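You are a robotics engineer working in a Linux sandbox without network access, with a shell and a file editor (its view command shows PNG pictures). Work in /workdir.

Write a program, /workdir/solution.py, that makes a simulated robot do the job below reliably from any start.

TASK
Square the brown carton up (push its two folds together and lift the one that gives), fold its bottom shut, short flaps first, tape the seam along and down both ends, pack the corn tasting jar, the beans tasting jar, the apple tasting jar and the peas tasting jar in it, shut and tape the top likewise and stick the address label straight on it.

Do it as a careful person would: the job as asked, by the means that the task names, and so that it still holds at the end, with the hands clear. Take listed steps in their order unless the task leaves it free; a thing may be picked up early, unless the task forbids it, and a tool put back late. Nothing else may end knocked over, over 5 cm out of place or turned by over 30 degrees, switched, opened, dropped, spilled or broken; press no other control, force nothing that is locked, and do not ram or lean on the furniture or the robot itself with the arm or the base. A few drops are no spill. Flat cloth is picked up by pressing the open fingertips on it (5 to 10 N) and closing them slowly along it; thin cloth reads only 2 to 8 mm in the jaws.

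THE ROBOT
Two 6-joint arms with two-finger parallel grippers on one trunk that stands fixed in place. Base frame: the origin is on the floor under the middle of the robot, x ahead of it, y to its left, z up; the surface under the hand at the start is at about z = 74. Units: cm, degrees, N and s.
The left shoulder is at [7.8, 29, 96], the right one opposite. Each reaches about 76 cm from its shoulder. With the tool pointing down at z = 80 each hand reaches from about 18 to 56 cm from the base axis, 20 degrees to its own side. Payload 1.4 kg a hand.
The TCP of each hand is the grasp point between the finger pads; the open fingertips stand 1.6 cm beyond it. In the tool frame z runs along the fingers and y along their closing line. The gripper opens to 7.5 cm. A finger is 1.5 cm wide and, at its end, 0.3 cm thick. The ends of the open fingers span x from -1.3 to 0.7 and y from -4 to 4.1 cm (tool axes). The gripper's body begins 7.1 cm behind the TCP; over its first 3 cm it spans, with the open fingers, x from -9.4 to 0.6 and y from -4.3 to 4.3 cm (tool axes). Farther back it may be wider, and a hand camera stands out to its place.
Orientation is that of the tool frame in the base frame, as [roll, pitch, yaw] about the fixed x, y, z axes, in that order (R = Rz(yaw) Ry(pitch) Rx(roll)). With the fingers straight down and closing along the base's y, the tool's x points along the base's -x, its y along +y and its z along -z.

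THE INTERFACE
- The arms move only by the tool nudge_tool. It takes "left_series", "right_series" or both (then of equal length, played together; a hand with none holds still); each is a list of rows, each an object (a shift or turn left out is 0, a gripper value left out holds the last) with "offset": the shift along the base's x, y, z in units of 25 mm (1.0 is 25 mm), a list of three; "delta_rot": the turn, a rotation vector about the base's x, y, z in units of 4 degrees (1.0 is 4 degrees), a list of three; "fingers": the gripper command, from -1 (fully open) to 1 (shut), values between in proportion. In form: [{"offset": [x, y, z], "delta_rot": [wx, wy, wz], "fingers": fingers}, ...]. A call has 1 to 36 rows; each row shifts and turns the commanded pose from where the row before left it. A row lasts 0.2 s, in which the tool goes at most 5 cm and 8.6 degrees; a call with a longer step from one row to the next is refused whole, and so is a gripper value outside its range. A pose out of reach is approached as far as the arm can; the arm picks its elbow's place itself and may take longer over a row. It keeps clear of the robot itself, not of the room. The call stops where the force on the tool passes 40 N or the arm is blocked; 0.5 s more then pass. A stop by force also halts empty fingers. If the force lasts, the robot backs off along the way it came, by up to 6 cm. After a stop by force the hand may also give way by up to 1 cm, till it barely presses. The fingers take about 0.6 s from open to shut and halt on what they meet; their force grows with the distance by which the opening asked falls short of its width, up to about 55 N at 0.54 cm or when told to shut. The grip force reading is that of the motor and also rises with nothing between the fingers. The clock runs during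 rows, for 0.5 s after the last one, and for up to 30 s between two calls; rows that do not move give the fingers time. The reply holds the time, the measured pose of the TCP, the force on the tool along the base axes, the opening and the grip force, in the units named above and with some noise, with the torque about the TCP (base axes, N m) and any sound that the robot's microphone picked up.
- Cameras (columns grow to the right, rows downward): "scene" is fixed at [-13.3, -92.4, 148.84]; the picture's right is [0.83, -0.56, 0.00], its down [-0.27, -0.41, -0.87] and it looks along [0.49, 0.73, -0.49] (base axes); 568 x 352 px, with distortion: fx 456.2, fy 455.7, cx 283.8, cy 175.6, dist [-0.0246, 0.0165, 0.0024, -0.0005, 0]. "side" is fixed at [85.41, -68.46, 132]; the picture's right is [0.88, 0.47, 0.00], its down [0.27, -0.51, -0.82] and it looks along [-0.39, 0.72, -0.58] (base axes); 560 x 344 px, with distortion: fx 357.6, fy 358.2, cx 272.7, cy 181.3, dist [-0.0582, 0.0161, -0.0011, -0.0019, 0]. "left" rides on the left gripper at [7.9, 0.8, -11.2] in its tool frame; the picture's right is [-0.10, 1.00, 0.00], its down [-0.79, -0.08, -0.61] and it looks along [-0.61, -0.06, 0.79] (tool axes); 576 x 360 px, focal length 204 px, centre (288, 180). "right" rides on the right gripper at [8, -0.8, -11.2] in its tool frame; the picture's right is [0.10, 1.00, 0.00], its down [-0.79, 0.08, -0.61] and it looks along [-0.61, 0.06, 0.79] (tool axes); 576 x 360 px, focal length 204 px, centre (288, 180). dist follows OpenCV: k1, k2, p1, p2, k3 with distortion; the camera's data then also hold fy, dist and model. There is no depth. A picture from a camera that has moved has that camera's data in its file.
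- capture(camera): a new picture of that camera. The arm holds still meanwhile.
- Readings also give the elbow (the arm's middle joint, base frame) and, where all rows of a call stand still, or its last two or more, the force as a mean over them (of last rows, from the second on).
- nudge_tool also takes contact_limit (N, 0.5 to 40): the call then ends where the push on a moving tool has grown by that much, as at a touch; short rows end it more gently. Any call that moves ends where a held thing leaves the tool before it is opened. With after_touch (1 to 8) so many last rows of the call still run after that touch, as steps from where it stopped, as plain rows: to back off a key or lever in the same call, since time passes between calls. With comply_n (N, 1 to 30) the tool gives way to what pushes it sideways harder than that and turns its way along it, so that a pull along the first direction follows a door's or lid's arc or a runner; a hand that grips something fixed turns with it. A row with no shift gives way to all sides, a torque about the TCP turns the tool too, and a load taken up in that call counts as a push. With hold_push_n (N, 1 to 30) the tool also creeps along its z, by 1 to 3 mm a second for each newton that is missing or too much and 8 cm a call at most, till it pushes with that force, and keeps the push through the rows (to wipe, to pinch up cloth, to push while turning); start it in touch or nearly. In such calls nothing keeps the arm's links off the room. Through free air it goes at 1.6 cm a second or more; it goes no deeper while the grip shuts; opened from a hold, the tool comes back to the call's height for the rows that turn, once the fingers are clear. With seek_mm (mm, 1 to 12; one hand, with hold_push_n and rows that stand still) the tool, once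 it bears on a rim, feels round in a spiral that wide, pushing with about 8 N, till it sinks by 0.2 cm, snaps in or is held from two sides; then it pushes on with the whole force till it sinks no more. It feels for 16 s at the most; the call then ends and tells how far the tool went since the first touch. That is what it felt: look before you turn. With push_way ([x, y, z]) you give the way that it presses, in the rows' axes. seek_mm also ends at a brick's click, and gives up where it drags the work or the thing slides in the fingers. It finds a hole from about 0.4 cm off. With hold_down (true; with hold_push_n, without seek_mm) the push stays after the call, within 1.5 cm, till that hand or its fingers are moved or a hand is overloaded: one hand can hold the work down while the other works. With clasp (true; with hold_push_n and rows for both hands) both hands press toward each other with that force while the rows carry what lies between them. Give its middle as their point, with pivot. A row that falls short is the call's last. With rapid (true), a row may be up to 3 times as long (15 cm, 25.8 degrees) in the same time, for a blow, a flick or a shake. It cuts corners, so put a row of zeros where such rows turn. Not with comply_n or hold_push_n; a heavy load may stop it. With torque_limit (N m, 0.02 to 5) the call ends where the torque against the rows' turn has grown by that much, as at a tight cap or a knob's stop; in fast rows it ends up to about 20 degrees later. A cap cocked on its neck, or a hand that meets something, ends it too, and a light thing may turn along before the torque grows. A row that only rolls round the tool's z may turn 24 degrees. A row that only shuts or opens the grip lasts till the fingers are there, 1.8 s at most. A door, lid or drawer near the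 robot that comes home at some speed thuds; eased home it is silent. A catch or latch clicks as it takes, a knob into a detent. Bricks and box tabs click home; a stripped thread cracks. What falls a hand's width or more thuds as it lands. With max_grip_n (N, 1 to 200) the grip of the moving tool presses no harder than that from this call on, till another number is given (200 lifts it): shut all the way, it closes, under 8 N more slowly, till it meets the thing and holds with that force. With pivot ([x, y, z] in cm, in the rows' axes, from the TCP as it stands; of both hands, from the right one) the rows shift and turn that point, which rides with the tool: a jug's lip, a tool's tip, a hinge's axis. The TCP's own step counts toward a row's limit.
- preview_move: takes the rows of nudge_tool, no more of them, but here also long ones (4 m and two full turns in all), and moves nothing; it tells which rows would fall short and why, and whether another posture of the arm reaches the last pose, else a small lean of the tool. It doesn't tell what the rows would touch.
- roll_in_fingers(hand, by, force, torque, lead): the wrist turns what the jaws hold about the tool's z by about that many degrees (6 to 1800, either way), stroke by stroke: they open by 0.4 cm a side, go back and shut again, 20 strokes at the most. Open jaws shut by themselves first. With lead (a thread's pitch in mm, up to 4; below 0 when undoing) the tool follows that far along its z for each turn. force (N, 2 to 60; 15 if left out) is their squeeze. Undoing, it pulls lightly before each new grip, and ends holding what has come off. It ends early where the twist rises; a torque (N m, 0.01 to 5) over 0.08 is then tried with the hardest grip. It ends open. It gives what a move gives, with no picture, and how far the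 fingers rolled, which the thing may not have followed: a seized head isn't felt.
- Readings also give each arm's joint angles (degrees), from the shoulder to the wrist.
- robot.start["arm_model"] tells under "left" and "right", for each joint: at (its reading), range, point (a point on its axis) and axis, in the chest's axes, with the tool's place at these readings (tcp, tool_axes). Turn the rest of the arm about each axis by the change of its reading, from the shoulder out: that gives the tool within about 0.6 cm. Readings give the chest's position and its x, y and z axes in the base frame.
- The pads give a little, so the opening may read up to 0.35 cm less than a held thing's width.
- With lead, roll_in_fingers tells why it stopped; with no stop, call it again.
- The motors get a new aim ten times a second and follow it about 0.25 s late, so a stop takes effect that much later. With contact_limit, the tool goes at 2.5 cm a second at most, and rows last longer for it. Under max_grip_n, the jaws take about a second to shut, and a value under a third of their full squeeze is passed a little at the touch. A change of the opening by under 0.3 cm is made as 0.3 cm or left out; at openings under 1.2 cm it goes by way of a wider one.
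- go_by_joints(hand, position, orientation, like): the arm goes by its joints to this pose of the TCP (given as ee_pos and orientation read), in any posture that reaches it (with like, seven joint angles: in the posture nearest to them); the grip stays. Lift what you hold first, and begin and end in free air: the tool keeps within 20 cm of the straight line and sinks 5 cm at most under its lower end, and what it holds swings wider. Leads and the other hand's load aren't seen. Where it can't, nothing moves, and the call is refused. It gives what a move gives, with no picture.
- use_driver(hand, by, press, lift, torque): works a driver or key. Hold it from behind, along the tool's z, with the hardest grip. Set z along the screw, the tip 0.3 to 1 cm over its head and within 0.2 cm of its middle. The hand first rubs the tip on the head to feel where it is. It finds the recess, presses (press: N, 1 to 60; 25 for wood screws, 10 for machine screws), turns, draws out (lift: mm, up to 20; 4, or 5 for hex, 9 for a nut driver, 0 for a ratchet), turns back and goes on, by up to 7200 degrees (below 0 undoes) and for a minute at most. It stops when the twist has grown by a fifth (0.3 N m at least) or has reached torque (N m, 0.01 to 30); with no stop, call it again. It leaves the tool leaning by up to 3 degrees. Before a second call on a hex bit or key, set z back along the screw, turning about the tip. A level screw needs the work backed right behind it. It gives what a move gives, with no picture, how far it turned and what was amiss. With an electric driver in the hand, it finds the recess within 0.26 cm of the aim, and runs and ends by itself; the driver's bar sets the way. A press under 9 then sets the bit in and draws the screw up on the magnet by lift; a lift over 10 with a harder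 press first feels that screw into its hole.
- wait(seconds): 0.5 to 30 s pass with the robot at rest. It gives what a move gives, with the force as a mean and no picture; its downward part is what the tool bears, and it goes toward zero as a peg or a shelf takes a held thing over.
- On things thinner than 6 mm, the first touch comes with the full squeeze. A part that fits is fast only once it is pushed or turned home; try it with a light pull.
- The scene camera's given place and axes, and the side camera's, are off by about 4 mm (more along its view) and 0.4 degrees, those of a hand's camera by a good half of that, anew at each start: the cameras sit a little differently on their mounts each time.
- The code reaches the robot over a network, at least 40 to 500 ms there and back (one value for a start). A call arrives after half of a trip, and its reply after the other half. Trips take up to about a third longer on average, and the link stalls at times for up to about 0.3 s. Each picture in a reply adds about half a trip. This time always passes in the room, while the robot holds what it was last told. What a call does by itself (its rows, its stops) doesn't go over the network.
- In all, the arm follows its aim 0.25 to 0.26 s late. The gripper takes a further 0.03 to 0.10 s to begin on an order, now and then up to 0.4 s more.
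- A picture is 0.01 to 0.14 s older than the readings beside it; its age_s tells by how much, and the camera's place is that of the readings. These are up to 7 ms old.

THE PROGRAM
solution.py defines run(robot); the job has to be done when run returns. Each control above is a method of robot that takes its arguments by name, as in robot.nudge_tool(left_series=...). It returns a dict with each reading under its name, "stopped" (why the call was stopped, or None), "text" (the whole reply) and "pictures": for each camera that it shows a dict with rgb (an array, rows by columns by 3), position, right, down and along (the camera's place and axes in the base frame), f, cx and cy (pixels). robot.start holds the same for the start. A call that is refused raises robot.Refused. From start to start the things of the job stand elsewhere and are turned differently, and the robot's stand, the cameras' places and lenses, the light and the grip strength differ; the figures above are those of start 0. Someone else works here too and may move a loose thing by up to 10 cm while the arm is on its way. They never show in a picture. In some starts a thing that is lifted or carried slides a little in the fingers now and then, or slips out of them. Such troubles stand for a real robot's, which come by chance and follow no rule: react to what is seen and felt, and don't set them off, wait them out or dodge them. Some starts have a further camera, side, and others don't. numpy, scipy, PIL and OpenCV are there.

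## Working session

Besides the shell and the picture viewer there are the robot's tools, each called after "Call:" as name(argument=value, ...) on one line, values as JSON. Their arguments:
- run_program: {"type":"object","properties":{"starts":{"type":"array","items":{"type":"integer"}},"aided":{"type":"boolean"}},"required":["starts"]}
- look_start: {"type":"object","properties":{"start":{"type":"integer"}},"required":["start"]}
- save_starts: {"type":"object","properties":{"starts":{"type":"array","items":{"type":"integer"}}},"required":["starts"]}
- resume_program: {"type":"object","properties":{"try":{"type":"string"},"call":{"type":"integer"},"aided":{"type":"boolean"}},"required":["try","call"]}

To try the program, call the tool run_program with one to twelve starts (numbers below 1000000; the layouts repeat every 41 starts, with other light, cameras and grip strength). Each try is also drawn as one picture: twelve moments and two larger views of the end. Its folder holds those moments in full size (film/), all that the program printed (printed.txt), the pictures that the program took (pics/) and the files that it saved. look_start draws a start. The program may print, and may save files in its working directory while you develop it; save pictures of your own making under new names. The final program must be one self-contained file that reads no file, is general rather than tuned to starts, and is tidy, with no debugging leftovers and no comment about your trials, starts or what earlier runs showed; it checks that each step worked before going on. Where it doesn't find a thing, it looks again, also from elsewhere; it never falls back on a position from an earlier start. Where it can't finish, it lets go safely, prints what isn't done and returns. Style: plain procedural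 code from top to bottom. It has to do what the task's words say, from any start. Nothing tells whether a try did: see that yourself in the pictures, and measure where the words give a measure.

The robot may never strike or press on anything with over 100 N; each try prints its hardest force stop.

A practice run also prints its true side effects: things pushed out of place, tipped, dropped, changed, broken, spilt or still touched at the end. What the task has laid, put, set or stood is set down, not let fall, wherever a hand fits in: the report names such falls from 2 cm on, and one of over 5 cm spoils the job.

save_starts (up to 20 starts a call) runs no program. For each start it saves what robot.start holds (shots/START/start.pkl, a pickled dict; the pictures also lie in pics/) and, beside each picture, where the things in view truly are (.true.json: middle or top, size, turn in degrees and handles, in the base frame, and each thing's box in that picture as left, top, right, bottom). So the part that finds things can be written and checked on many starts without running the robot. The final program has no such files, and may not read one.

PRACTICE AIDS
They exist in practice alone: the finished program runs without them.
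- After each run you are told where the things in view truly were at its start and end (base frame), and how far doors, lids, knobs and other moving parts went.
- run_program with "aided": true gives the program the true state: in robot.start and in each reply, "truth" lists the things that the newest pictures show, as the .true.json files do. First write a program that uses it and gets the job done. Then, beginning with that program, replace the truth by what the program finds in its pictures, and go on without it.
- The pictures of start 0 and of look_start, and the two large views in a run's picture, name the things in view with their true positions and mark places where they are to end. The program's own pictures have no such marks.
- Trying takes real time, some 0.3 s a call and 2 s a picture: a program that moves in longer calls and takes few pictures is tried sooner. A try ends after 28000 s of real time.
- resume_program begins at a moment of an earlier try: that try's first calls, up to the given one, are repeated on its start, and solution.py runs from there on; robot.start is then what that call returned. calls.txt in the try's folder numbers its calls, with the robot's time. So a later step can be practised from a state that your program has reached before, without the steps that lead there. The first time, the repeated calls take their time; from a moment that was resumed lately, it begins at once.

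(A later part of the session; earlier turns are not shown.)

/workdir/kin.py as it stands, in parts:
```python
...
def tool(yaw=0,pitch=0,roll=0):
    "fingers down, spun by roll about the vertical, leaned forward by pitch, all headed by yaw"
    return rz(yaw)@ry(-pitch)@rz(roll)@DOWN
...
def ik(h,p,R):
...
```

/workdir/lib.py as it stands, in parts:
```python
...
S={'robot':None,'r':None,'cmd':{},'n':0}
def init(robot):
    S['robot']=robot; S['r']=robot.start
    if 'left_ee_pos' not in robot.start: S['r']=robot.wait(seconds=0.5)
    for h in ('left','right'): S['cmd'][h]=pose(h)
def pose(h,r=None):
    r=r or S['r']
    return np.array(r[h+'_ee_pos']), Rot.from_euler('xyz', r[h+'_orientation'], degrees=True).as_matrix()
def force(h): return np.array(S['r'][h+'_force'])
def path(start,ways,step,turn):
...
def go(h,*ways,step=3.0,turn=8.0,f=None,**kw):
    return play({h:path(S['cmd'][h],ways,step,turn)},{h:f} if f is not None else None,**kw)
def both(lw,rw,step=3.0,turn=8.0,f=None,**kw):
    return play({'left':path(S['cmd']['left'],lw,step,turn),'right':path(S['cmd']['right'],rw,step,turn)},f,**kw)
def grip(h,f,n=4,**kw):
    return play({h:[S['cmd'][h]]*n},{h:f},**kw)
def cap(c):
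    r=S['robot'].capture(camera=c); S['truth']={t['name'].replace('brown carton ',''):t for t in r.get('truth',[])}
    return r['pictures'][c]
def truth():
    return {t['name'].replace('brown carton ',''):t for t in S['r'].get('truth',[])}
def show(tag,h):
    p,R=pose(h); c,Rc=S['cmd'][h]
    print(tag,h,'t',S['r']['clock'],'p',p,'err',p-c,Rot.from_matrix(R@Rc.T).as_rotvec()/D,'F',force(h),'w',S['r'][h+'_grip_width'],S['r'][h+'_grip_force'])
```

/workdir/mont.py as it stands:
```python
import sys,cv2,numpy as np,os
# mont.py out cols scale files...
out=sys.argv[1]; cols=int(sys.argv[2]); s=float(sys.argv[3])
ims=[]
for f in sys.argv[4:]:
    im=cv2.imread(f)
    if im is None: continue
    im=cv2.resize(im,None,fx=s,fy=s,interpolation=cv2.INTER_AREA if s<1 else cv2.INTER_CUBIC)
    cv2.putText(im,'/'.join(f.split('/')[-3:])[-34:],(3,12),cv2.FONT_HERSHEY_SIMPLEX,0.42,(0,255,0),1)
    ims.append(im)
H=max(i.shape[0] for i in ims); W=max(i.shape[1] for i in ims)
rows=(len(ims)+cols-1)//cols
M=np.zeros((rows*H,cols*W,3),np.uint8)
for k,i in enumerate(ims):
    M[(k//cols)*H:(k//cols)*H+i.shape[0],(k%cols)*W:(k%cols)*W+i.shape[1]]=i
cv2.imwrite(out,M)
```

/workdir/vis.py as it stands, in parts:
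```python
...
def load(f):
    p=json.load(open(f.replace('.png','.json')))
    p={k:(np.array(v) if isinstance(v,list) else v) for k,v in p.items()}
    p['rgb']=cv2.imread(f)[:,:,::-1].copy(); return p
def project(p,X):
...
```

View /workdir/tmp/a.png

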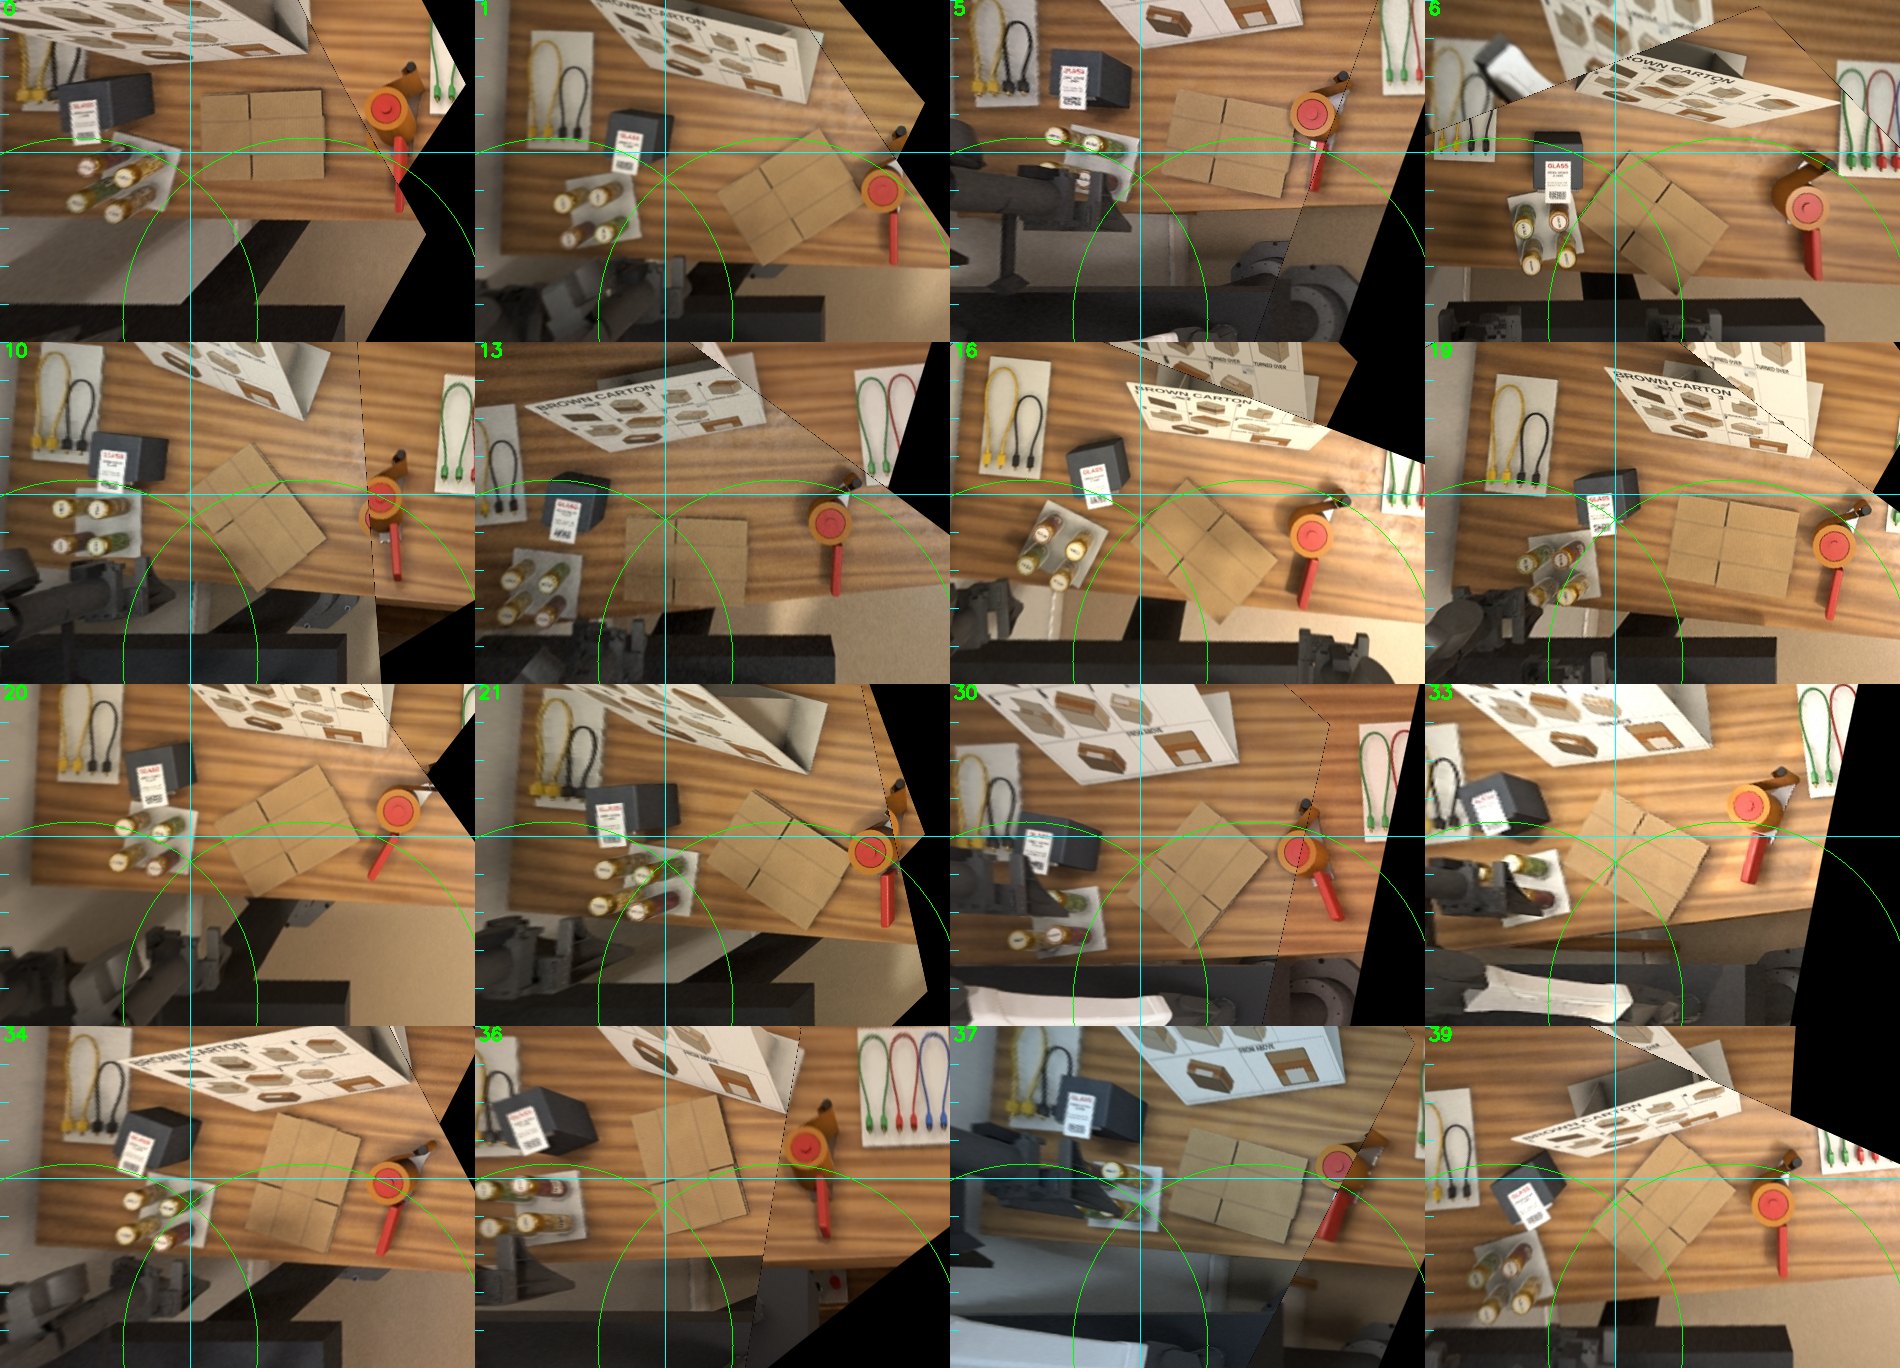

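```bash
cd /workdir; cat >> lib.py <<'E'
SEEN={}
def upd():
    for t in S['r'].get('truth',[]): SEEN[t['name'].replace('brown carton ','')]=t
def cstate(tag='',cam=None):
    if cam: cap(cam); T=S['truth']
    else: T=truth()
    s=' '.join(''.join(w[0] for w in n.split())+'=%d'%t['now'] for n,t in sorted(T.items()) if 'now' in t)
    c=T.get('brown carton'); i=T.get('inside')
    print(tag,s,'| C',c and (c['centre'],c['yaw'],c['tilt']),'in',i and (i['top'],i['yaw']))
    return T
def touch(h,d,n=5,step=0.4):
    p,R=S['cmd'][h]
    r=go(h,(p+np.array(d),R),step=step,contact_limit=n)
    return r['stopped']
def rel(h,d,**kw):
    return go(h,(S['cmd'][h][0]+np.array(d,float),None),**kw)
def brief(h): return '%s p%s F%s'%(h[0],np.round(pose(h)[0],1),np.round(force(h),0))
E
cat > solution.py <<'E'
import sys; sys.path.insert(0,'/workdir')
from lib import *
def run(robot):
    init(robot)
    cstate('start')
    h='right'
    go(h,([32,-8,80],tool(0)))
    touch(h,[0,0,-6],4); show('touch',h)
    rel(h,[0,0,-0.3]); show('press',h)
    rel(h,[3,-8,0],step=1); show('drag',h)
    rel(h,[0,0,6]); T=cstate('dragged','side')
    i=T['inside']; a=i['yaw']*D
    ex=np.array([np.cos(a),np.sin(a),0]); ey=np.array([-ex[1],ex[0],0])
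    C=np.array([*i['top'][:2],74])+4*ey
    A=C-9.5*ex; B=C+9.5*ex; E=B+13.5*ex
    print('A',A,'E',E)
    RL=tool(i['yaw'],25); RR=tool(i['yaw']+180,40)
    print(ik('left',A-3*ex+[0,0,2],RL),ik('right',E+3*ex+[0,0,2],RR))
    both([(A-4*ex+[0,0,14],RL),(A-4*ex+[0,0,4],RL)],[(E+4*ex+[0,0,14],RR),(E+4*ex+[0,0,4],RR)],f={'left':-0.6,'right':-0.6})
    for h in ('left','right'):
        touch(h,[0,0,-4],4); show('table',h); rel(h,[0,0,0.15]); cap(h)
    touch('left',ex*2.2,5); show('A','left')
    touch('right',-ex*5,6); show('E','right'); cstate('pinch','side'); cap('right'); cap('left')
    p0=S['cmd']['right'][0]
    for a0,a1 in [(0,10),(10,30),(30,60),(60,90),(90,110)]:
        go('right',*[(p0+13.5*((np.cos(t*D)-1)*ex+np.array([0,0,np.sin(t*D)])),None) for t in np.linspace(a0,a1,8)[1:]])
        print(brief('left'),brief('right')); cstate('a%d'%a1,'side')
    rel('right',ex*10,step=1); cstate('released','side')
    robot.wait(seconds=10); cstate('later','scene')
E
```

```text
(no output)
```

Call:
run_program(starts=[13], aided=true)

```text
start 13: the program ran to its end; ended at 48 s after 32 calls; force stops 0; side effects: none; picture: runs/005_start13/film.png
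truly, at the start (base frame, cm): brown carton middle [32.4, 1.0, 74.2], turned -92.0 degrees; corn tasting jar middle [22.3, 36.4, 77.9], turned -96.0 degrees; brown carton inside top [28.4, 1.1, 81.1], turned -92.0 degrees; beans tasting jar middle [21.3, 27.4, 77.9], turned -96.0 degrees; apple tasting jar middle [30.9, 35.4, 77.9], turned -96.0 degrees; peas tasting jar middle [29.9, 26.5, 77.9], turned -96.0 degrees; address label middle [45.7, 21.6, 81.5], turned -101.0 degrees; brown carton left bottom flap middle [24.9, 4.0, 74.8], turned to 0.0 degrees (shut 90.0, open 0.0); brown carton left wall middle [32.5, 3.7, 74.8], turned to 2.0 degrees (shut 90.0, open 0.0); brown carton front bottom flap middle [24.4, 1.3, 74.2], turned to 0.0 degrees (shut 90.0, open 0.0); brown carton left top flap middle [40.1, 3.4, 74.8], turned to 0.0 degrees (shut 90.0, open 0.0); brown carton back bottom flap middle [23.9, -12.2, 75.0], turned to 0.0 degrees (shut 90.0, open 0.0); brown carton back wall middle [31.9, -12.5, 75.0], turned to 178.0 degrees (shut 90.0, open 0.0); brown carton front top flap middle [40.4, 0.7, 74.2], turned to 0.0 degrees (shut 90.0, open 0.0); tasting jar board middle [26.1, 31.4, 74.4], turned -96.0 degrees; brown carton back top flap middle [39.9, -12.8, 75.0], turned to 0.0 degrees (shut 90.0, open 0.0)
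truly, at the end (base frame, cm): brown carton middle [35.1, -5.8, 74.2], turned -93.0 degrees; corn tasting jar middle [22.3, 36.4, 77.9], turned -96.0 degrees; brown carton inside top [31.1, -5.6, 81.1], turned -93.0 degrees; beans tasting jar middle [21.3, 27.4, 77.9], turned -96.0 degrees; apple tasting jar middle [30.9, 35.4, 77.9], turned -96.0 degrees; peas tasting jar middle [29.9, 26.5, 77.9], turned -96.0 degrees; address label middle [45.7, 21.6, 81.5], turned -101.0 degrees; brown carton left wall middle [35.3, -3.1, 74.8], turned to 2.0 degrees (shut 90.0, open 0.0); brown carton left bottom flap middle [27.6, -2.6, 74.8], turned to 0.0 degrees (shut 90.0, open 0.0); brown carton left top flap middle [42.9, -3.5, 74.8], turned to 0.0 degrees (shut 90.0, open 0.0); brown carton back wall middle [34.3, -19.3, 75.0], turned to 178.0 degrees (shut 90.0, open 0.0); brown carton front bottom flap middle [27.1, -5.3, 74.2], turned to 0.0 degrees (shut 90.0, open 0.0); brown carton front top flap middle [43.1, -6.3, 74.2], turned to 0.0 degrees (shut 90.0, open 0.0); brown carton back top flap middle [42.3, -19.7, 75.0], turned to 0.0 degrees (shut 90.0, open 0.0); brown carton back bottom flap middle [26.3, -18.8, 75.0], turned to 0.0 degrees (shut 90.0, open 0.0); label feeder middle [49.0, 21.0, 77.7], turned -101.0 degrees
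truly, parts that move: brown carton left bottom flap turns from 90 (shut) to 0 (open) degrees: 0 at the start, 0 to 0 on the way, 0 at the end; brown carton left wall turns from 90 (shut) to 0 (open) degrees: 2 at the start, 2 to 2 on the way, 2 at the end; brown carton front bottom flap turns from 90 (shut) to 0 (open) degrees: 0 at the start, 0 to 0 on the way, 0 at the end; brown carton left top flap turns from 90 (shut) to 0 (open) degrees: 0 at the start, 0 to 0 on the way, 0 at the end; brown carton back bottom flap turns from 90 (shut) to 0 (open) degrees: 0 at the start, 0 to 0 on the way, 0 at the end; brown carton back wall turns from 90 (shut) to 0 (open) degrees: 178 at the start, 178 to 178 on the way, 178 at the end; brown carton front top flap turns from 90 (shut) to 0 (open) degrees: 0 at the start, 0 to 0 on the way, 0 at the end; brown carton back top flap turns from 90 (shut) to 0 (open) degrees: 0 at the start, 0 to 0 on the way, 0 at the end
, 0) in ([31.0, -6.1, 81.1], -92.0)
A [35.33  3.25 74.  ] E [ 34.19 -29.23  74.  ]
(array([ 35.04,  33.39, 115.7 ,  16.64,  69.25, -54.33]), np.float64(59.29520160894104)) (array([ -18.9 ,   31.06,  124.62,   38.03,   52.05, -111.64]), np.float64(6.364824260990105))
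STOP 14.9 stopped in row 8 (left hand): the force on the tool changed by as much as was asked; the commanded pose now lies on the row's line, as far along as the tool got
table left t 14.9 p [35.42  7.3  75.84] err [0. 0. 0.] [0. 0. 0.] F [ 2.3 -0.4  1.6] w 6.0 0.1
STOP 18.0 stopped in row 8 (right hand): the force on the tool changed by as much as was asked; the commanded pose now lies on the row's line, as far along as the tool got
table right t 18.0 p [ 34.03 -33.25  75.59] err [0. 0. 0.] [0. 0. 0.] F [ 0.6 -0.2  0. ] w 6.0 0.1
A left t 20.8 p [35.39  4.98 76.04] err [ 0.05 -0.12  0.05] [-0.21 -0.17 -0.12] F [-0.3  0.8  0.8] w 6.0 0.0
STOP 23.5 stopped in row 10 (right hand): the force on the tool changed by as much as was asked; the commanded pose now lies on the row's line, as far along as the tool got
E right t 23.5 p [ 34.02 -30.49  75.63] err [0. 0. 0.] [0. 0. 0.] F [ 0.7 -0.5  0.2] w 6.0 0.1
pinch bbf=0 btf=0 bw=178 fbf=0 ftf=0 lbf=0 ltf=0 lw=2 | C ([35.1, -5.8, 74.2], -93.0, 0) in ([31.1, -5.6, 81.1], -93.0)
l p[35.4  5.  76.1] F[-0.  0.  0.] r p[ 34.1 -30.3  78. ] F[ 0. -0. -1.]
a10 bbf=0 btf=0 bw=178 fbf=0 ftf=0 lbf=0 ltf=0 lw=2 | C ([35.1, -5.8, 74.2], -93.0, 0) in ([31.1, -5.6, 81.1], -93.0)
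l p[35.4  5.  76.1] F[-0. -1. -0.] r p[ 34.1 -28.6  82.5] F[ 2. -1. -0.]
a30 bbf=0 btf=0 bw=178 fbf=0 ftf=0 lbf=0 ltf=0 lw=2 | C ([35.1, -5.8, 74.2], -93.0, 0) in ([31.1, -5.6, 81.1], -93.0)
l p[35.4  5.  76.1] F[-1.  0. -0.] r p[ 34.2 -23.7  87.3] F[ 0. -0. -0.]
a60 bbf=0 btf=0 bw=178 fbf=0 ftf=0 lbf=0 ltf=0 lw=2 | C ([35.1, -5.8, 74.2], -93.0, 0) in ([31.1, -5.6, 81.1], -93.0)
l p[35.4  5.  76.1] F[-1. -0. -0.] r p[ 34.4 -17.   89.2] F[-1. -1. -1.]
a90 bbf=0 btf=0 bw=178 fbf=0 ftf=0 lbf=0 ltf=0 lw=2 | C ([35.1, -5.8, 74.2], -93.0, 0) in ([31.1, -5.6, 81.1], -93.0)
l p[35.4  5.  76.1] F[-1.  1.  0.] r p[ 34.7 -12.2  88.5] F[-1. -1. -1.]
a110 bbf=0 btf=0 bw=178 fbf=0 ftf=0 lbf=0 ltf=0 lw=2 | C ([35.1, -5.8, 74.2], -93.0, 0) in ([31.1, -5.6, 81.1], -93.0)
released bbf=0 btf=0 bw=178 fbf=0 ftf=0 lbf=0 ltf=0 lw=2 | C ([35.1, -5.8, 74.2], -93.0, 0) in ([31.1, -5.6, 81.1], -93.0)
later bbf=0 btf=0 bw=178 fbf=0 ftf=0 lbf=0 ltf=0 lw=2 | C ([35.1, -5.8, 74.2], -93.0, 0) in ([31.1, -5.6, 81.1], -93.0)
```

```bash
cd /workdir; head -8 runs/005_start13/printed.txt | cut -c1-200; cat runs/005_start13/calls.txt | tr '\n' ';'; ls runs/005_start13/pics/*.png | xargs -n1 basename | tr '\n' ' '; python3 mont.py tmp/a.png 3 1.0 $(ls runs/005_start13/pics/*.png | grep -v 000_ | sed -n '2,7p')
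```

```text
start bbf=0 btf=0 bw=178 fbf=0 ftf=0 lbf=0 ltf=0 lw=2 | C ([32.4, 1.0, 74.2], -92.0, 0) in ([28.4, 1.1, 81.1], -92.0)
STOP 4.5 stopped in row 10 (right hand): the force on the tool changed by as much as was asked; the commanded pose now lies on the row's line, as far along as the tool got
touch right t 4.5 p [31.93 -7.93 76.97] err [0. 0. 0.] [0. 0. 0.] F [-0.3 -0.6  1.5] w 7.5 0.1
press right t 5.3 p [31.94 -7.92 76.91] err [0.01 0.01 0.24] [0. 0. 0.] F [-0.6 -0.6  5.5] w 7.5 0.0
drag right t 7.8 p [ 34.76 -15.68  76.78] err [-0.17  0.25  0.11] [ 0.8   0.6  -0.31] F [-1.1  1.4  1. ] w 7.5 0.0
dragged bbf=0 btf=0 bw=178 fbf=0 ftf=0 lbf=0 ltf=0 lw=2 | C ([35.0, -6.2, 74.2], -92.0, 0) in ([31.0, -6.1, 81.1], -92.0)
A [35.33  3.25 74.  ] E [ 34.19 -29.23  74.  ]
(array([ 35.04,  33.39, 115.7 ,  16.64,  69.25, -54.33]), np.float64(59.29520160894104)) (array([ -18.9 ,   31.06,  124.62,   38.03,   52.05, -111.64]), np.float64(6.364824260990105))
1 2.0 s nudge_tool;2 4.5 s nudge_tool;3 5.3 s nudge_tool;4 7.8 s nudge_tool;5 8.8 s nudge_tool;6 8.8 s capture;7 12.8 s nudge_tool;8 14.9 s nudge_tool;9 15.7 s nudge_tool;10 15.8 s capture;11 18.0 s nudge_tool;12 18.9 s nudge_tool;13 18.9 s capture;14 20.8 s nudge_tool;15 23.5 s nudge_tool;16 23.6 s capture;17 23.7 s capture;18 23.8 s capture;19 25.9 s nudge_tool;20 26.0 s capture;21 28.0 s nudge_tool;22 28.1 s capture;23 30.2 s nudge_tool;24 30.3 s capture;25 32.3 s nudge_tool;26 32.4 s capture;27 34.4 s nudge_tool;28 34.5 s capture;29 37.2 s nudge_tool;30 37.3 s capture;31 47.9 s wait;32 48.0 s capture;000_left.png 000_right.png 000_scene.png 000_side.png 007_side.png 012_left.png 016_right.png 020_side.png 021_right.png 022_left.png 024_side.png 026_side.png 029_side.png 031_side.png 033_side.png 036_side.png 039_scene.png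 
```

View /workdir/tmp/a.png

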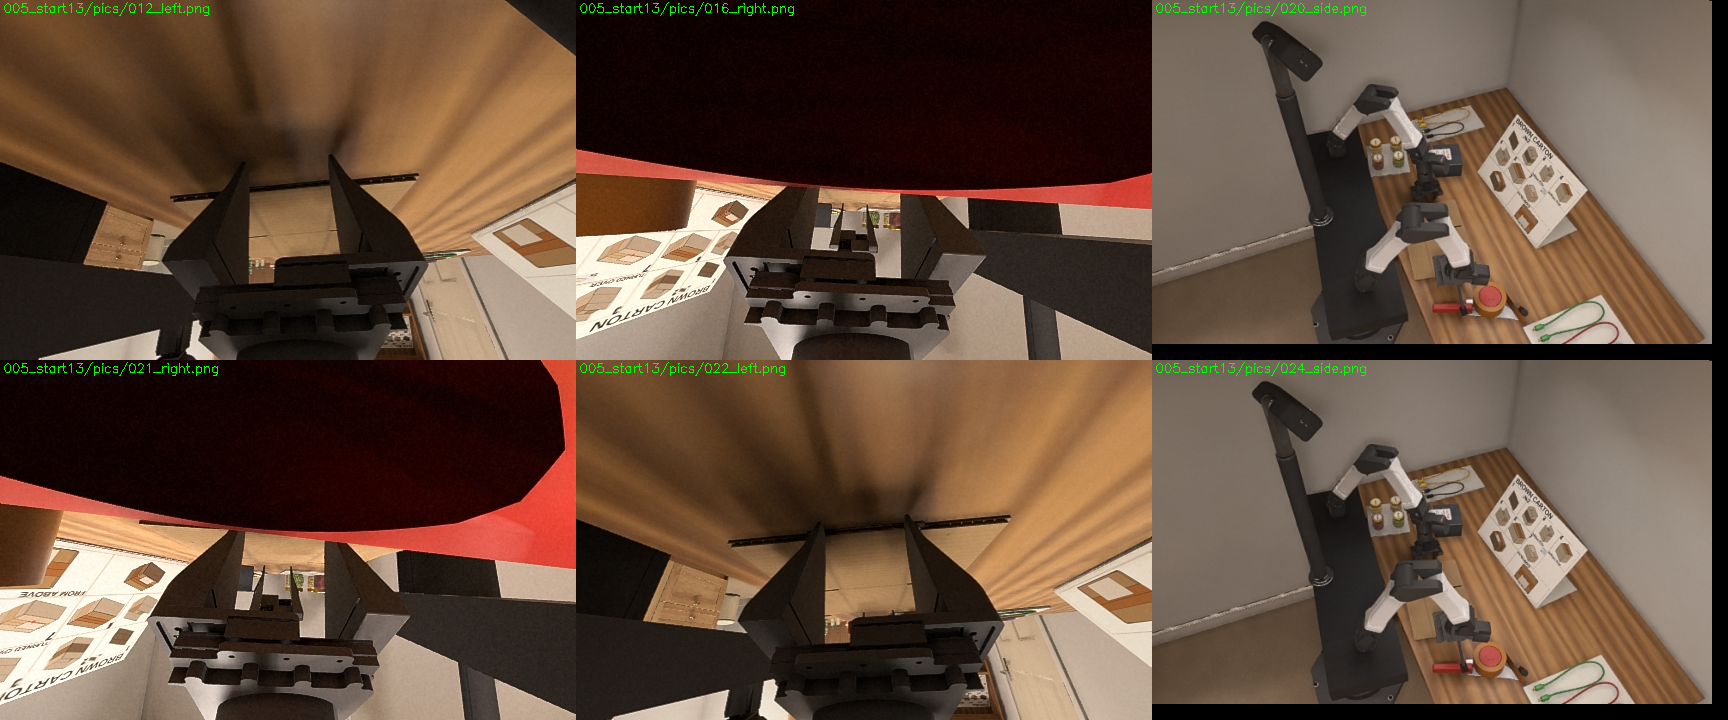

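```bash
cd /workdir; cat > solution.py <<'E'
import sys; sys.path.insert(0,'/workdir')
from lib import *
def run(robot):
    init(robot)
    a=-93*D
    ex=np.array([np.cos(a),np.sin(a),0]); ey=np.array([-ex[1],ex[0],0])
    rel('right',-ex*1.0,step=0.3); print(brief('left'),brief('right')); cstate('pressed')
    p0=S['cmd']['right'][0]
    for a0,a1 in [(0,4),(4,10),(10,30),(30,60),(60,90),(90,110)]:
        go('right',*[(p0+13.5*((np.cos(t*D)-1)*ex+np.array([0,0,np.sin(t*D)])),None) for t in np.linspace(a0,a1,8)[1:]])
        print(brief('left'),brief('right')); cstate('a%d'%a1,'scene')
    rel('right',ex*10,step=1); cstate('released','scene')
    robot.wait(seconds=10); cstate('later','scene')
E
```

```text
(no output)
```

Call:
resume_program(try="005_start13", call=15, aided=true)

```text
start 13: the program ran to its end; ended at 51 s after 17 calls; force stops 0; side effects: gift left is still touched; picture: runs/006_start13/film.png
truly, at the start (base frame, cm): brown carton middle [32.4, 1.0, 74.2], turned -92.0 degrees; corn tasting jar middle [22.3, 36.4, 77.9], turned -96.0 degrees; brown carton inside top [28.4, 1.1, 81.1], turned -92.0 degrees; beans tasting jar middle [21.3, 27.4, 77.9], turned -96.0 degrees; apple tasting jar middle [30.9, 35.4, 77.9], turned -96.0 degrees; peas tasting jar middle [29.9, 26.5, 77.9], turned -96.0 degrees; address label middle [45.7, 21.6, 81.5], turned -101.0 degrees; brown carton left bottom flap middle [24.9, 4.0, 74.8], turned to 0.0 degrees (shut 90.0, open 0.0); brown carton left wall middle [32.5, 3.7, 74.8], turned to 2.0 degrees (shut 90.0, open 0.0); brown carton front bottom flap middle [24.4, 1.3, 74.2], turned to 0.0 degrees (shut 90.0, open 0.0); brown carton left top flap middle [40.1, 3.4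, 74.8], turned to 0.0 degrees (shut 90.0, open 0.0); brown carton back bottom flap middle [23.9, -12.2, 75.0], turned to 0.0 degrees (shut 90.0, open 0.0); brown carton back wall middle [31.9, -12.5, 75.0], turned to 178.0 degrees (shut 90.0, open 0.0); brown carton front top flap middle [40.4, 0.7, 74.2], turned to 0.0 degrees (shut 90.0, open 0.0); tasting jar board middle [26.1, 31.4, 74.4], turned -96.0 degrees; brown carton back top flap middle [39.9, -12.8, 75.0], turned to 0.0 degrees (shut 90.0, open 0.0)
truly, at the end (base frame, cm): brown carton middle [35.1, -5.3, 74.2], turned -93.0 degrees; corn tasting jar middle [22.3, 36.4, 77.9], turned -96.0 degrees; brown carton inside top [31.2, -5.1, 81.1], turned -93.0 degrees; beans tasting jar middle [21.3, 27.4, 77.9], turned -96.0 degrees; apple tasting jar middle [30.9, 35.4, 77.9], turned -96.0 degrees; peas tasting jar middle [29.9, 26.5, 77.9], turned -96.0 degrees; address label middle [45.7, 21.6, 81.5], turned -101.0 degrees; brown carton left wall middle [35.3, -2.6, 74.8], turned to 2.0 degrees (shut 90.0, open 0.0); brown carton left bottom flap middle [27.7, -2.2, 74.8], turned to 0.0 degrees (shut 90.0, open 0.0); brown carton left top flap middle [42.9, -3.0, 74.8], turned to 0.0 degrees (shut 90.0, open 0.0); brown carton front bottom flap middle [27.1, -4.9, 74.2], turned to 0.0 degrees (shut 90.0, open 0.0); brown carton front top flap middle [43.1, -5.8, 74.2], turned to 0.0 degrees (shut 90.0, open 0.0); brown carton back wall middle [34.4, -18.8, 75.0], turned to 178.0 degrees (shut 90.0, open 0.0); brown carton back top flap middle [42.4, -19.3, 75.0], turned to 0.0 degrees (shut 90.0, open 0.0); brown carton back bottom flap middle [26.4, -18.4, 75.0], turned to 0.0 degrees (shut 90.0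, open 0.0); label feeder middle [49.0, 21.0, 77.7], turned -101.0 degrees
truly, parts that move: brown carton left bottom flap turns from 90 (shut) to 0 (open) degrees: 0 at the start, 0 to 0 on the way, 0 at the end; brown carton left wall turns from 90 (shut) to 0 (open) degrees: 2 at the start, 2 to 2 on the way, 2 at the end; brown carton front bottom flap turns from 90 (shut) to 0 (open) degrees: 0 at the start, 0 to 0 on the way, 0 at the end; brown carton left top flap turns from 90 (shut) to 0 (open) degrees: 0 at the start, 0 to 0 on the way, 0 at the end; brown carton back bottom flap turns from 90 (shut) to 0 (open) degrees: 0 at the start, 0 to 0 on the way, 0 at the end; brown carton back wall turns from 90 (shut) to 0 (open) degrees: 178 at the start, 178 to 178 on the way, 178 at the end; brown carton front top flap turns from 90 (shut) to 0 (open) degrees: 0 at the start, 0 to 0 on the way, 0 at the end; brown carton back top flap turns from 90 (shut) to 0 (open) degrees: 0 at the start, 0 to 0 on the way, 0 at the end
l p[35.4  5.  76. ] F[0. 0. 1.] r p[ 34.1 -29.7  75.6] F[-0. -4.  2.]
pressed bbf=0 btf=0 bw=178 fbf=0 ftf=0 lbf=0 ltf=0 lw=2 | C ([35.1, -5.3, 74.2], -93.0, 0) in ([31.2, -5.1, 81.1], -93.0)
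l p[35.4  5.  76. ] F[ 0. -0.  2.] r p[ 34.1 -29.6  76.6] F[-0.  0. -1.]
a4 bbf=0 btf=0 bw=178 fbf=0 ftf=0 lbf=0 ltf=0 lw=2 | C ([35.1, -5.3, 74.2], -93.0, 0) in ([31.2, -5.1, 81.1], -93.0)
l p[35.4  5.  76. ] F[-0.  0.  2.] r p[ 34.  -29.3  77.9] F[ 0. -1. -1.]
a10 bbf=0 btf=0 bw=178 fbf=0 ftf=0 lbf=0 ltf=0 lw=2 | C ([35.1, -5.3, 74.2], -93.0, 0) in ([31.2, -5.1, 81.1], -93.0)
l p[35.4  5.  76. ] F[-0.  0.  1.] r p[ 34.2 -27.7  82.3] F[ 1. -0. -1.]
a30 bbf=0 btf=0 bw=178 fbf=0 ftf=0 lbf=0 ltf=0 lw=2 | C ([35.1, -5.3, 74.2], -93.0, 0) in ([31.2, -5.1, 81.1], -93.0)
l p[35.4  5.  76. ] F[-0. -0.  3.] r p[ 34.5 -22.7  87.4] F[ 0.  0. -1.]
a60 bbf=0 btf=0 bw=178 fbf=0 ftf=0 lbf=0 ltf=0 lw=2 | C ([35.1, -5.3, 74.2], -93.0, 0) in ([31.2, -5.1, 81.1], -93.0)
l p[35.4  5.  76. ] F[1. 1. 2.] r p[ 34.7 -15.8  89.2] F[2. 0. 0.]
a90 bbf=0 btf=0 bw=178 fbf=0 ftf=0 lbf=0 ltf=0 lw=2 | C ([35.1, -5.3, 74.2], -93.0, 0) in ([31.2, -5.1, 81.1], -93.0)
l p[35.4  5.  76. ] F[0. 1. 1.] r p[ 35.  -11.3  88.5] F[-0. -1.  1.]
a110 bbf=0 btf=0 bw=178 fbf=0 ftf=0 lbf=0 ltf=0 lw=2 | C ([35.1, -5.3, 74.2], -93.0, 0) in ([31.2, -5.1, 81.1], -93.0)
released bbf=0 btf=0 bw=178 fbf=0 ftf=0 lbf=0 ltf=0 lw=2 | C ([35.1, -5.3, 74.2], -93.0, 0) in ([31.2, -5.1, 81.1], -93.0)
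later bbf=0 btf=0 bw=178 fbf=0 ftf=0 lbf=0 ltf=0 lw=2 | C ([35.1, -5.3, 74.2], -93.0, 0) in ([31.2, -5.1, 81.1], -93.0)
```

```bash
cd /workdir; cat > solution.py <<'E'
import sys; sys.path.insert(0,'/workdir')
from lib import *
def run(robot):
    init(robot)
    go('right',([32,-8,96],None),([36,-8,93],tool(75,80)))
    go('left',([35,12,84],tool(-15,0)),f=1); cap('right'); print(pose('left'),pose('right'))
    go('left',([35,12,84],tool(-15,0,-90))); cap('right')
    grip('left',-1,5); cap('right')
    go('left',([35,12,84],tool(-15,0,-45))); cap('right')
    go('left',([35,12,84],tool(-15,0,80))); cap('right')
    grip('left',1,5); cap('right')
E
```

```text
(no output)
```

Call:
run_program(starts=[13])

```text
start 13: the program ran to its end; ended at 21 s after 13 calls; force stops 0; side effects: none; picture: runs/007_start13/film.png
truly, at the start (base frame, cm): brown carton middle [32.4, 1.0, 74.2], turned -92.0 degrees; corn tasting jar middle [22.3, 36.4, 77.9], turned -96.0 degrees; brown carton inside top [28.4, 1.1, 81.1], turned -92.0 degrees; beans tasting jar middle [21.3, 27.4, 77.9], turned -96.0 degrees; apple tasting jar middle [30.9, 35.4, 77.9], turned -96.0 degrees; peas tasting jar middle [29.9, 26.5, 77.9], turned -96.0 degrees; address label middle [45.7, 21.6, 81.5], turned -101.0 degrees; brown carton left bottom flap middle [24.9, 4.0, 74.8], turned to 0.0 degrees (shut 90.0, open 0.0); brown carton left wall middle [32.5, 3.7, 74.8], turned to 2.0 degrees (shut 90.0, open 0.0); brown carton front bottom flap middle [24.4, 1.3, 74.2], turned to 0.0 degrees (shut 90.0, open 0.0); brown carton left top flap middle [40.1, 3.4, 74.8], turned to 0.0 degrees (shut 90.0, open 0.0); brown carton back bottom flap middle [23.9,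 -12.2, 75.0], turned to 0.0 degrees (shut 90.0, open 0.0); brown carton back wall middle [31.9, -12.5, 75.0], turned to 178.0 degrees (shut 90.0, open 0.0); brown carton front top flap middle [40.4, 0.7, 74.2], turned to 0.0 degrees (shut 90.0, open 0.0); tasting jar board middle [26.1, 31.4, 74.4], turned -96.0 degrees; brown carton back top flap middle [39.9, -12.8, 75.0], turned to 0.0 degrees (shut 90.0, open 0.0)
truly, at the end (base frame, cm): brown carton middle [32.4, 1.0, 74.2], turned -92.0 degrees; corn tasting jar middle [22.3, 36.4, 77.9], turned -96.0 degrees; brown carton inside top [28.4, 1.1, 81.1], turned -92.0 degrees; beans tasting jar middle [21.3, 27.4, 77.9], turned -96.0 degrees; apple tasting jar middle [30.9, 35.4, 77.9], turned -96.0 degrees; peas tasting jar middle [29.9, 26.5, 77.9], turned -96.0 degrees; address label middle [45.7, 21.6, 81.5], turned -101.0 degrees; brown carton left wall middle [32.5, 3.7, 74.8], turned to 2.0 degrees (shut 90.0, open 0.0); brown carton left top flap middle [40.1, 3.4, 74.8], turned to 0.0 degrees (shut 90.0, open 0.0); brown carton left bottom flap middle [24.9, 4.0, 74.8], turned to 0.0 degrees (shut 90.0, open 0.0); brown carton front top flap middle [40.4, 0.7, 74.2], turned to 0.0 degrees (shut 90.0, open 0.0); brown carton front bottom flap middle [24.4, 1.3, 74.2], turned to 0.0 degrees (shut 90.0, open 0.0); label feeder middle [49.0, 21.0, 77.7], turned -101.0 degrees; brown carton back wall middle [31.9, -12.5, 75.0], turned to 178.0 degrees (shut 90.0, open 0.0); brown carton back top flap middle [39.9, -12.8, 75.0], turned to 0.0 degrees (shut 90.0, open 0.0); brown carton back bottom flap middle [23.9, -12.2, 75.0], turned to 0.0 degrees (shut 90.0, open 0.0)
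truly, parts that move: brown carton left bottom flap turns from 90 (shut) to 0 (open) degrees: 0 at the start, 0 to 0 on the way, 0 at the end; brown carton left wall turns from 90 (shut) to 0 (open) degrees: 2 at the start, 2 to 2 on the way, 2 at the end; brown carton front bottom flap turns from 90 (shut) to 0 (open) degrees: 0 at the start, 0 to 0 on the way, 0 at the end; brown carton left top flap turns from 90 (shut) to 0 (open) degrees: 0 at the start, 0 to 0 on the way, 0 at the end; brown carton back bottom flap turns from 90 (shut) to 0 (open) degrees: 0 at the start, 0 to 0 on the way, 0 at the end; brown carton back wall turns from 90 (shut) to 0 (open) degrees: 178 at the start, 178 to 178 on the way, 178 at the end; brown carton front top flap turns from 90 (shut) to 0 (open) degrees: 0 at the start, 0 to 0 on the way, 0 at the end; brown carton back top flap turns from 90 (shut) to 0 (open) degrees: 0 at the start, 0 to 0 on the way, 0 at the end
(array([34.78, 12.23, 83.95]), array([[-0.97,  0.26, -0.  ],
       [ 0.26,  0.97,  0.  ],
       [ 0.  , -0.  , -1.  ]])) (array([36.1 , -7.98, 92.97]), array([[-0.05, -0.97,  0.26],
       [-0.17,  0.26,  0.95],
       [-0.98,  0.  , -0.18]]))
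```

```bash
cd /workdir; python3 - <<'E'
from vis import *; from kin import *
import glob
fs=[f for f in sorted(glob.glob('runs/007_start13/pics/*right.png')) if '000_' not in f]
out=[]
for f,R in zip(fs,[tool(-15,0),tool(-15,0,-90),tool(-15,0,-90),tool(-15,0,-45),tool(-15,0,80),tool(-15,0,80)]):
    p=load(f); s=2.2
    im=cv2.resize((255*(p['rgb'][:,:,::-1]/255.)**0.6).astype(np.uint8),None,fx=s,fy=s,interpolation=cv2.INTER_CUBIC)
    T=np.array([34.8,12.2,83.95])
    for X,c in [([0,0,0],(0,0,255)),([0,0,1.6],(0,255,255)),([-9.4,0,-7.1],(255,0,0)),([0.6,0,-7.1],(255,0,0)),([7.9,.8,-11.2],(0,255,0))]:
        u=project(p,(T+R@np.array(X))[None])[0]; cv2.circle(im,tuple(((u+.5)*s).astype(int)),3,c,-1)
    out.append(im[60:560,330:930][::-1,::-1])
cv2.imwrite('tmp/a.png',np.vstack([np.hstack(out[:3]),np.hstack(out[3:])]))
E
```

```text
(no output)
```

View /workdir/tmp/a.png

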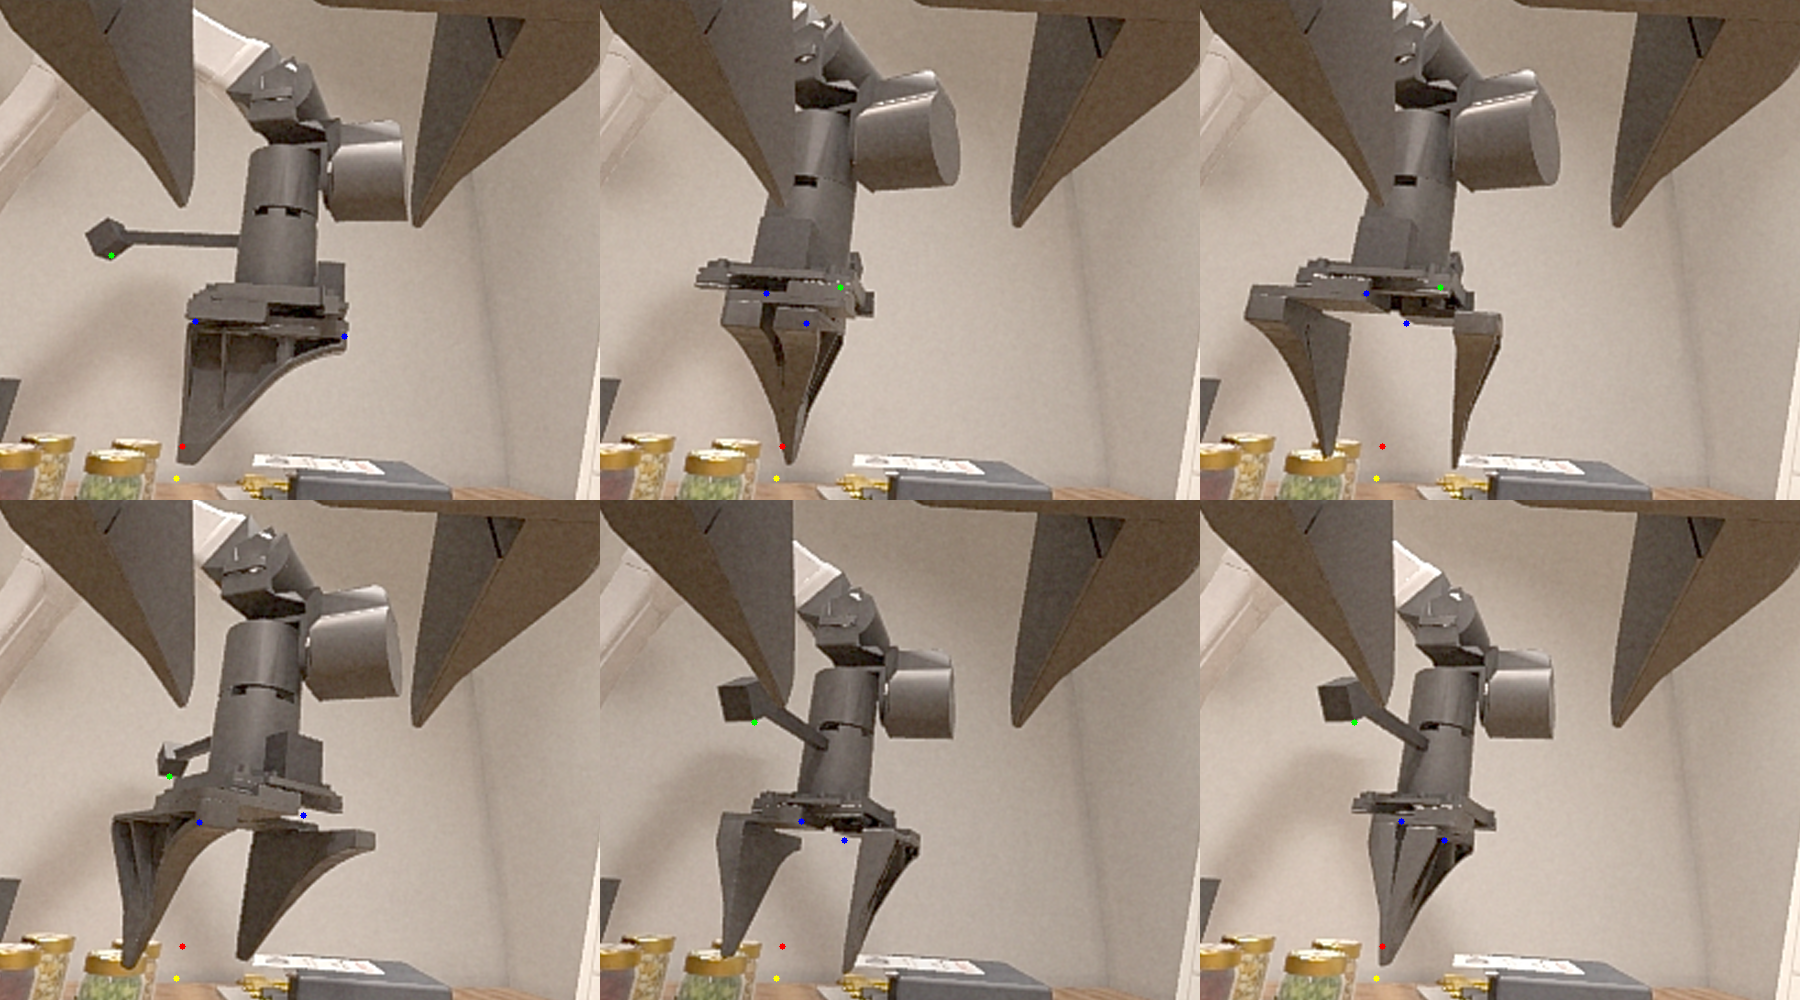

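```bash
cd /workdir; cat > solution.py <<'E'
import sys; sys.path.insert(0,'/workdir')
from lib import *
def run(robot):
    init(robot)
    T=cstate('start','scene')
    i=T['inside']; a=i['yaw']*D
    ex=np.array([np.cos(a),np.sin(a),0]); ey=np.array([-ex[1],ex[0],0]); Z=np.array([0,0,1.])
    C=np.array([*i['top'][:2],74])+4*ey
    A=C-9.5*ex; B=C+9.5*ex; E=B+13.5*ex
    RL=tool(i['yaw'],20,90); RR=tool(i['yaw']+180,25,-90)
    both([(A-3*ex+[0,0,14],RL),(A-3*ex+[0,0,4],RL)],[(E+3*ex+[0,0,14],RR),(E+3*ex+[0,0,4],RR)],f={'left':1,'right':1})
    for h in ('left','right'):
        touch(h,[0,0,-4],4); show('table',h)
    rel('left',ex*2.4-0.1*Z,step=0.5); print(brief('left'),brief('right')); cap('left'); cap('right')
    rel('right',0.15*Z)
    touch('right',-ex*5,6); show('E','right'); cstate('pinch','scene')
    for k in range(2):
        rel('right',-ex*0.5,step=0.3); print(brief('left'),brief('right')); cstate('pressed')
    p0=S['cmd']['right'][0]; l0=S['cmd']['left'][0]
    for a0,a1 in [(0,4),(4,10),(10,30),(30,60),(60,90),(90,110)]:
        ts=np.linspace(a0,a1,8)[1:]
        both([(l0,tool(i['yaw'],20+max(0,t-60)*0.4,90)) for t in ts],[(p0+13.5*((np.cos(t*D)-1)*ex+np.array([0,0,np.sin(t*D)])),None) for t in ts])
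        print(brief('left'),brief('right')); cstate('a%d'%a1,'scene')
    rel('right',ex*10,step=1); cstate('released','scene')
    robot.wait(seconds=10); cstate('later','scene')
E
```

```text
(no output)
```

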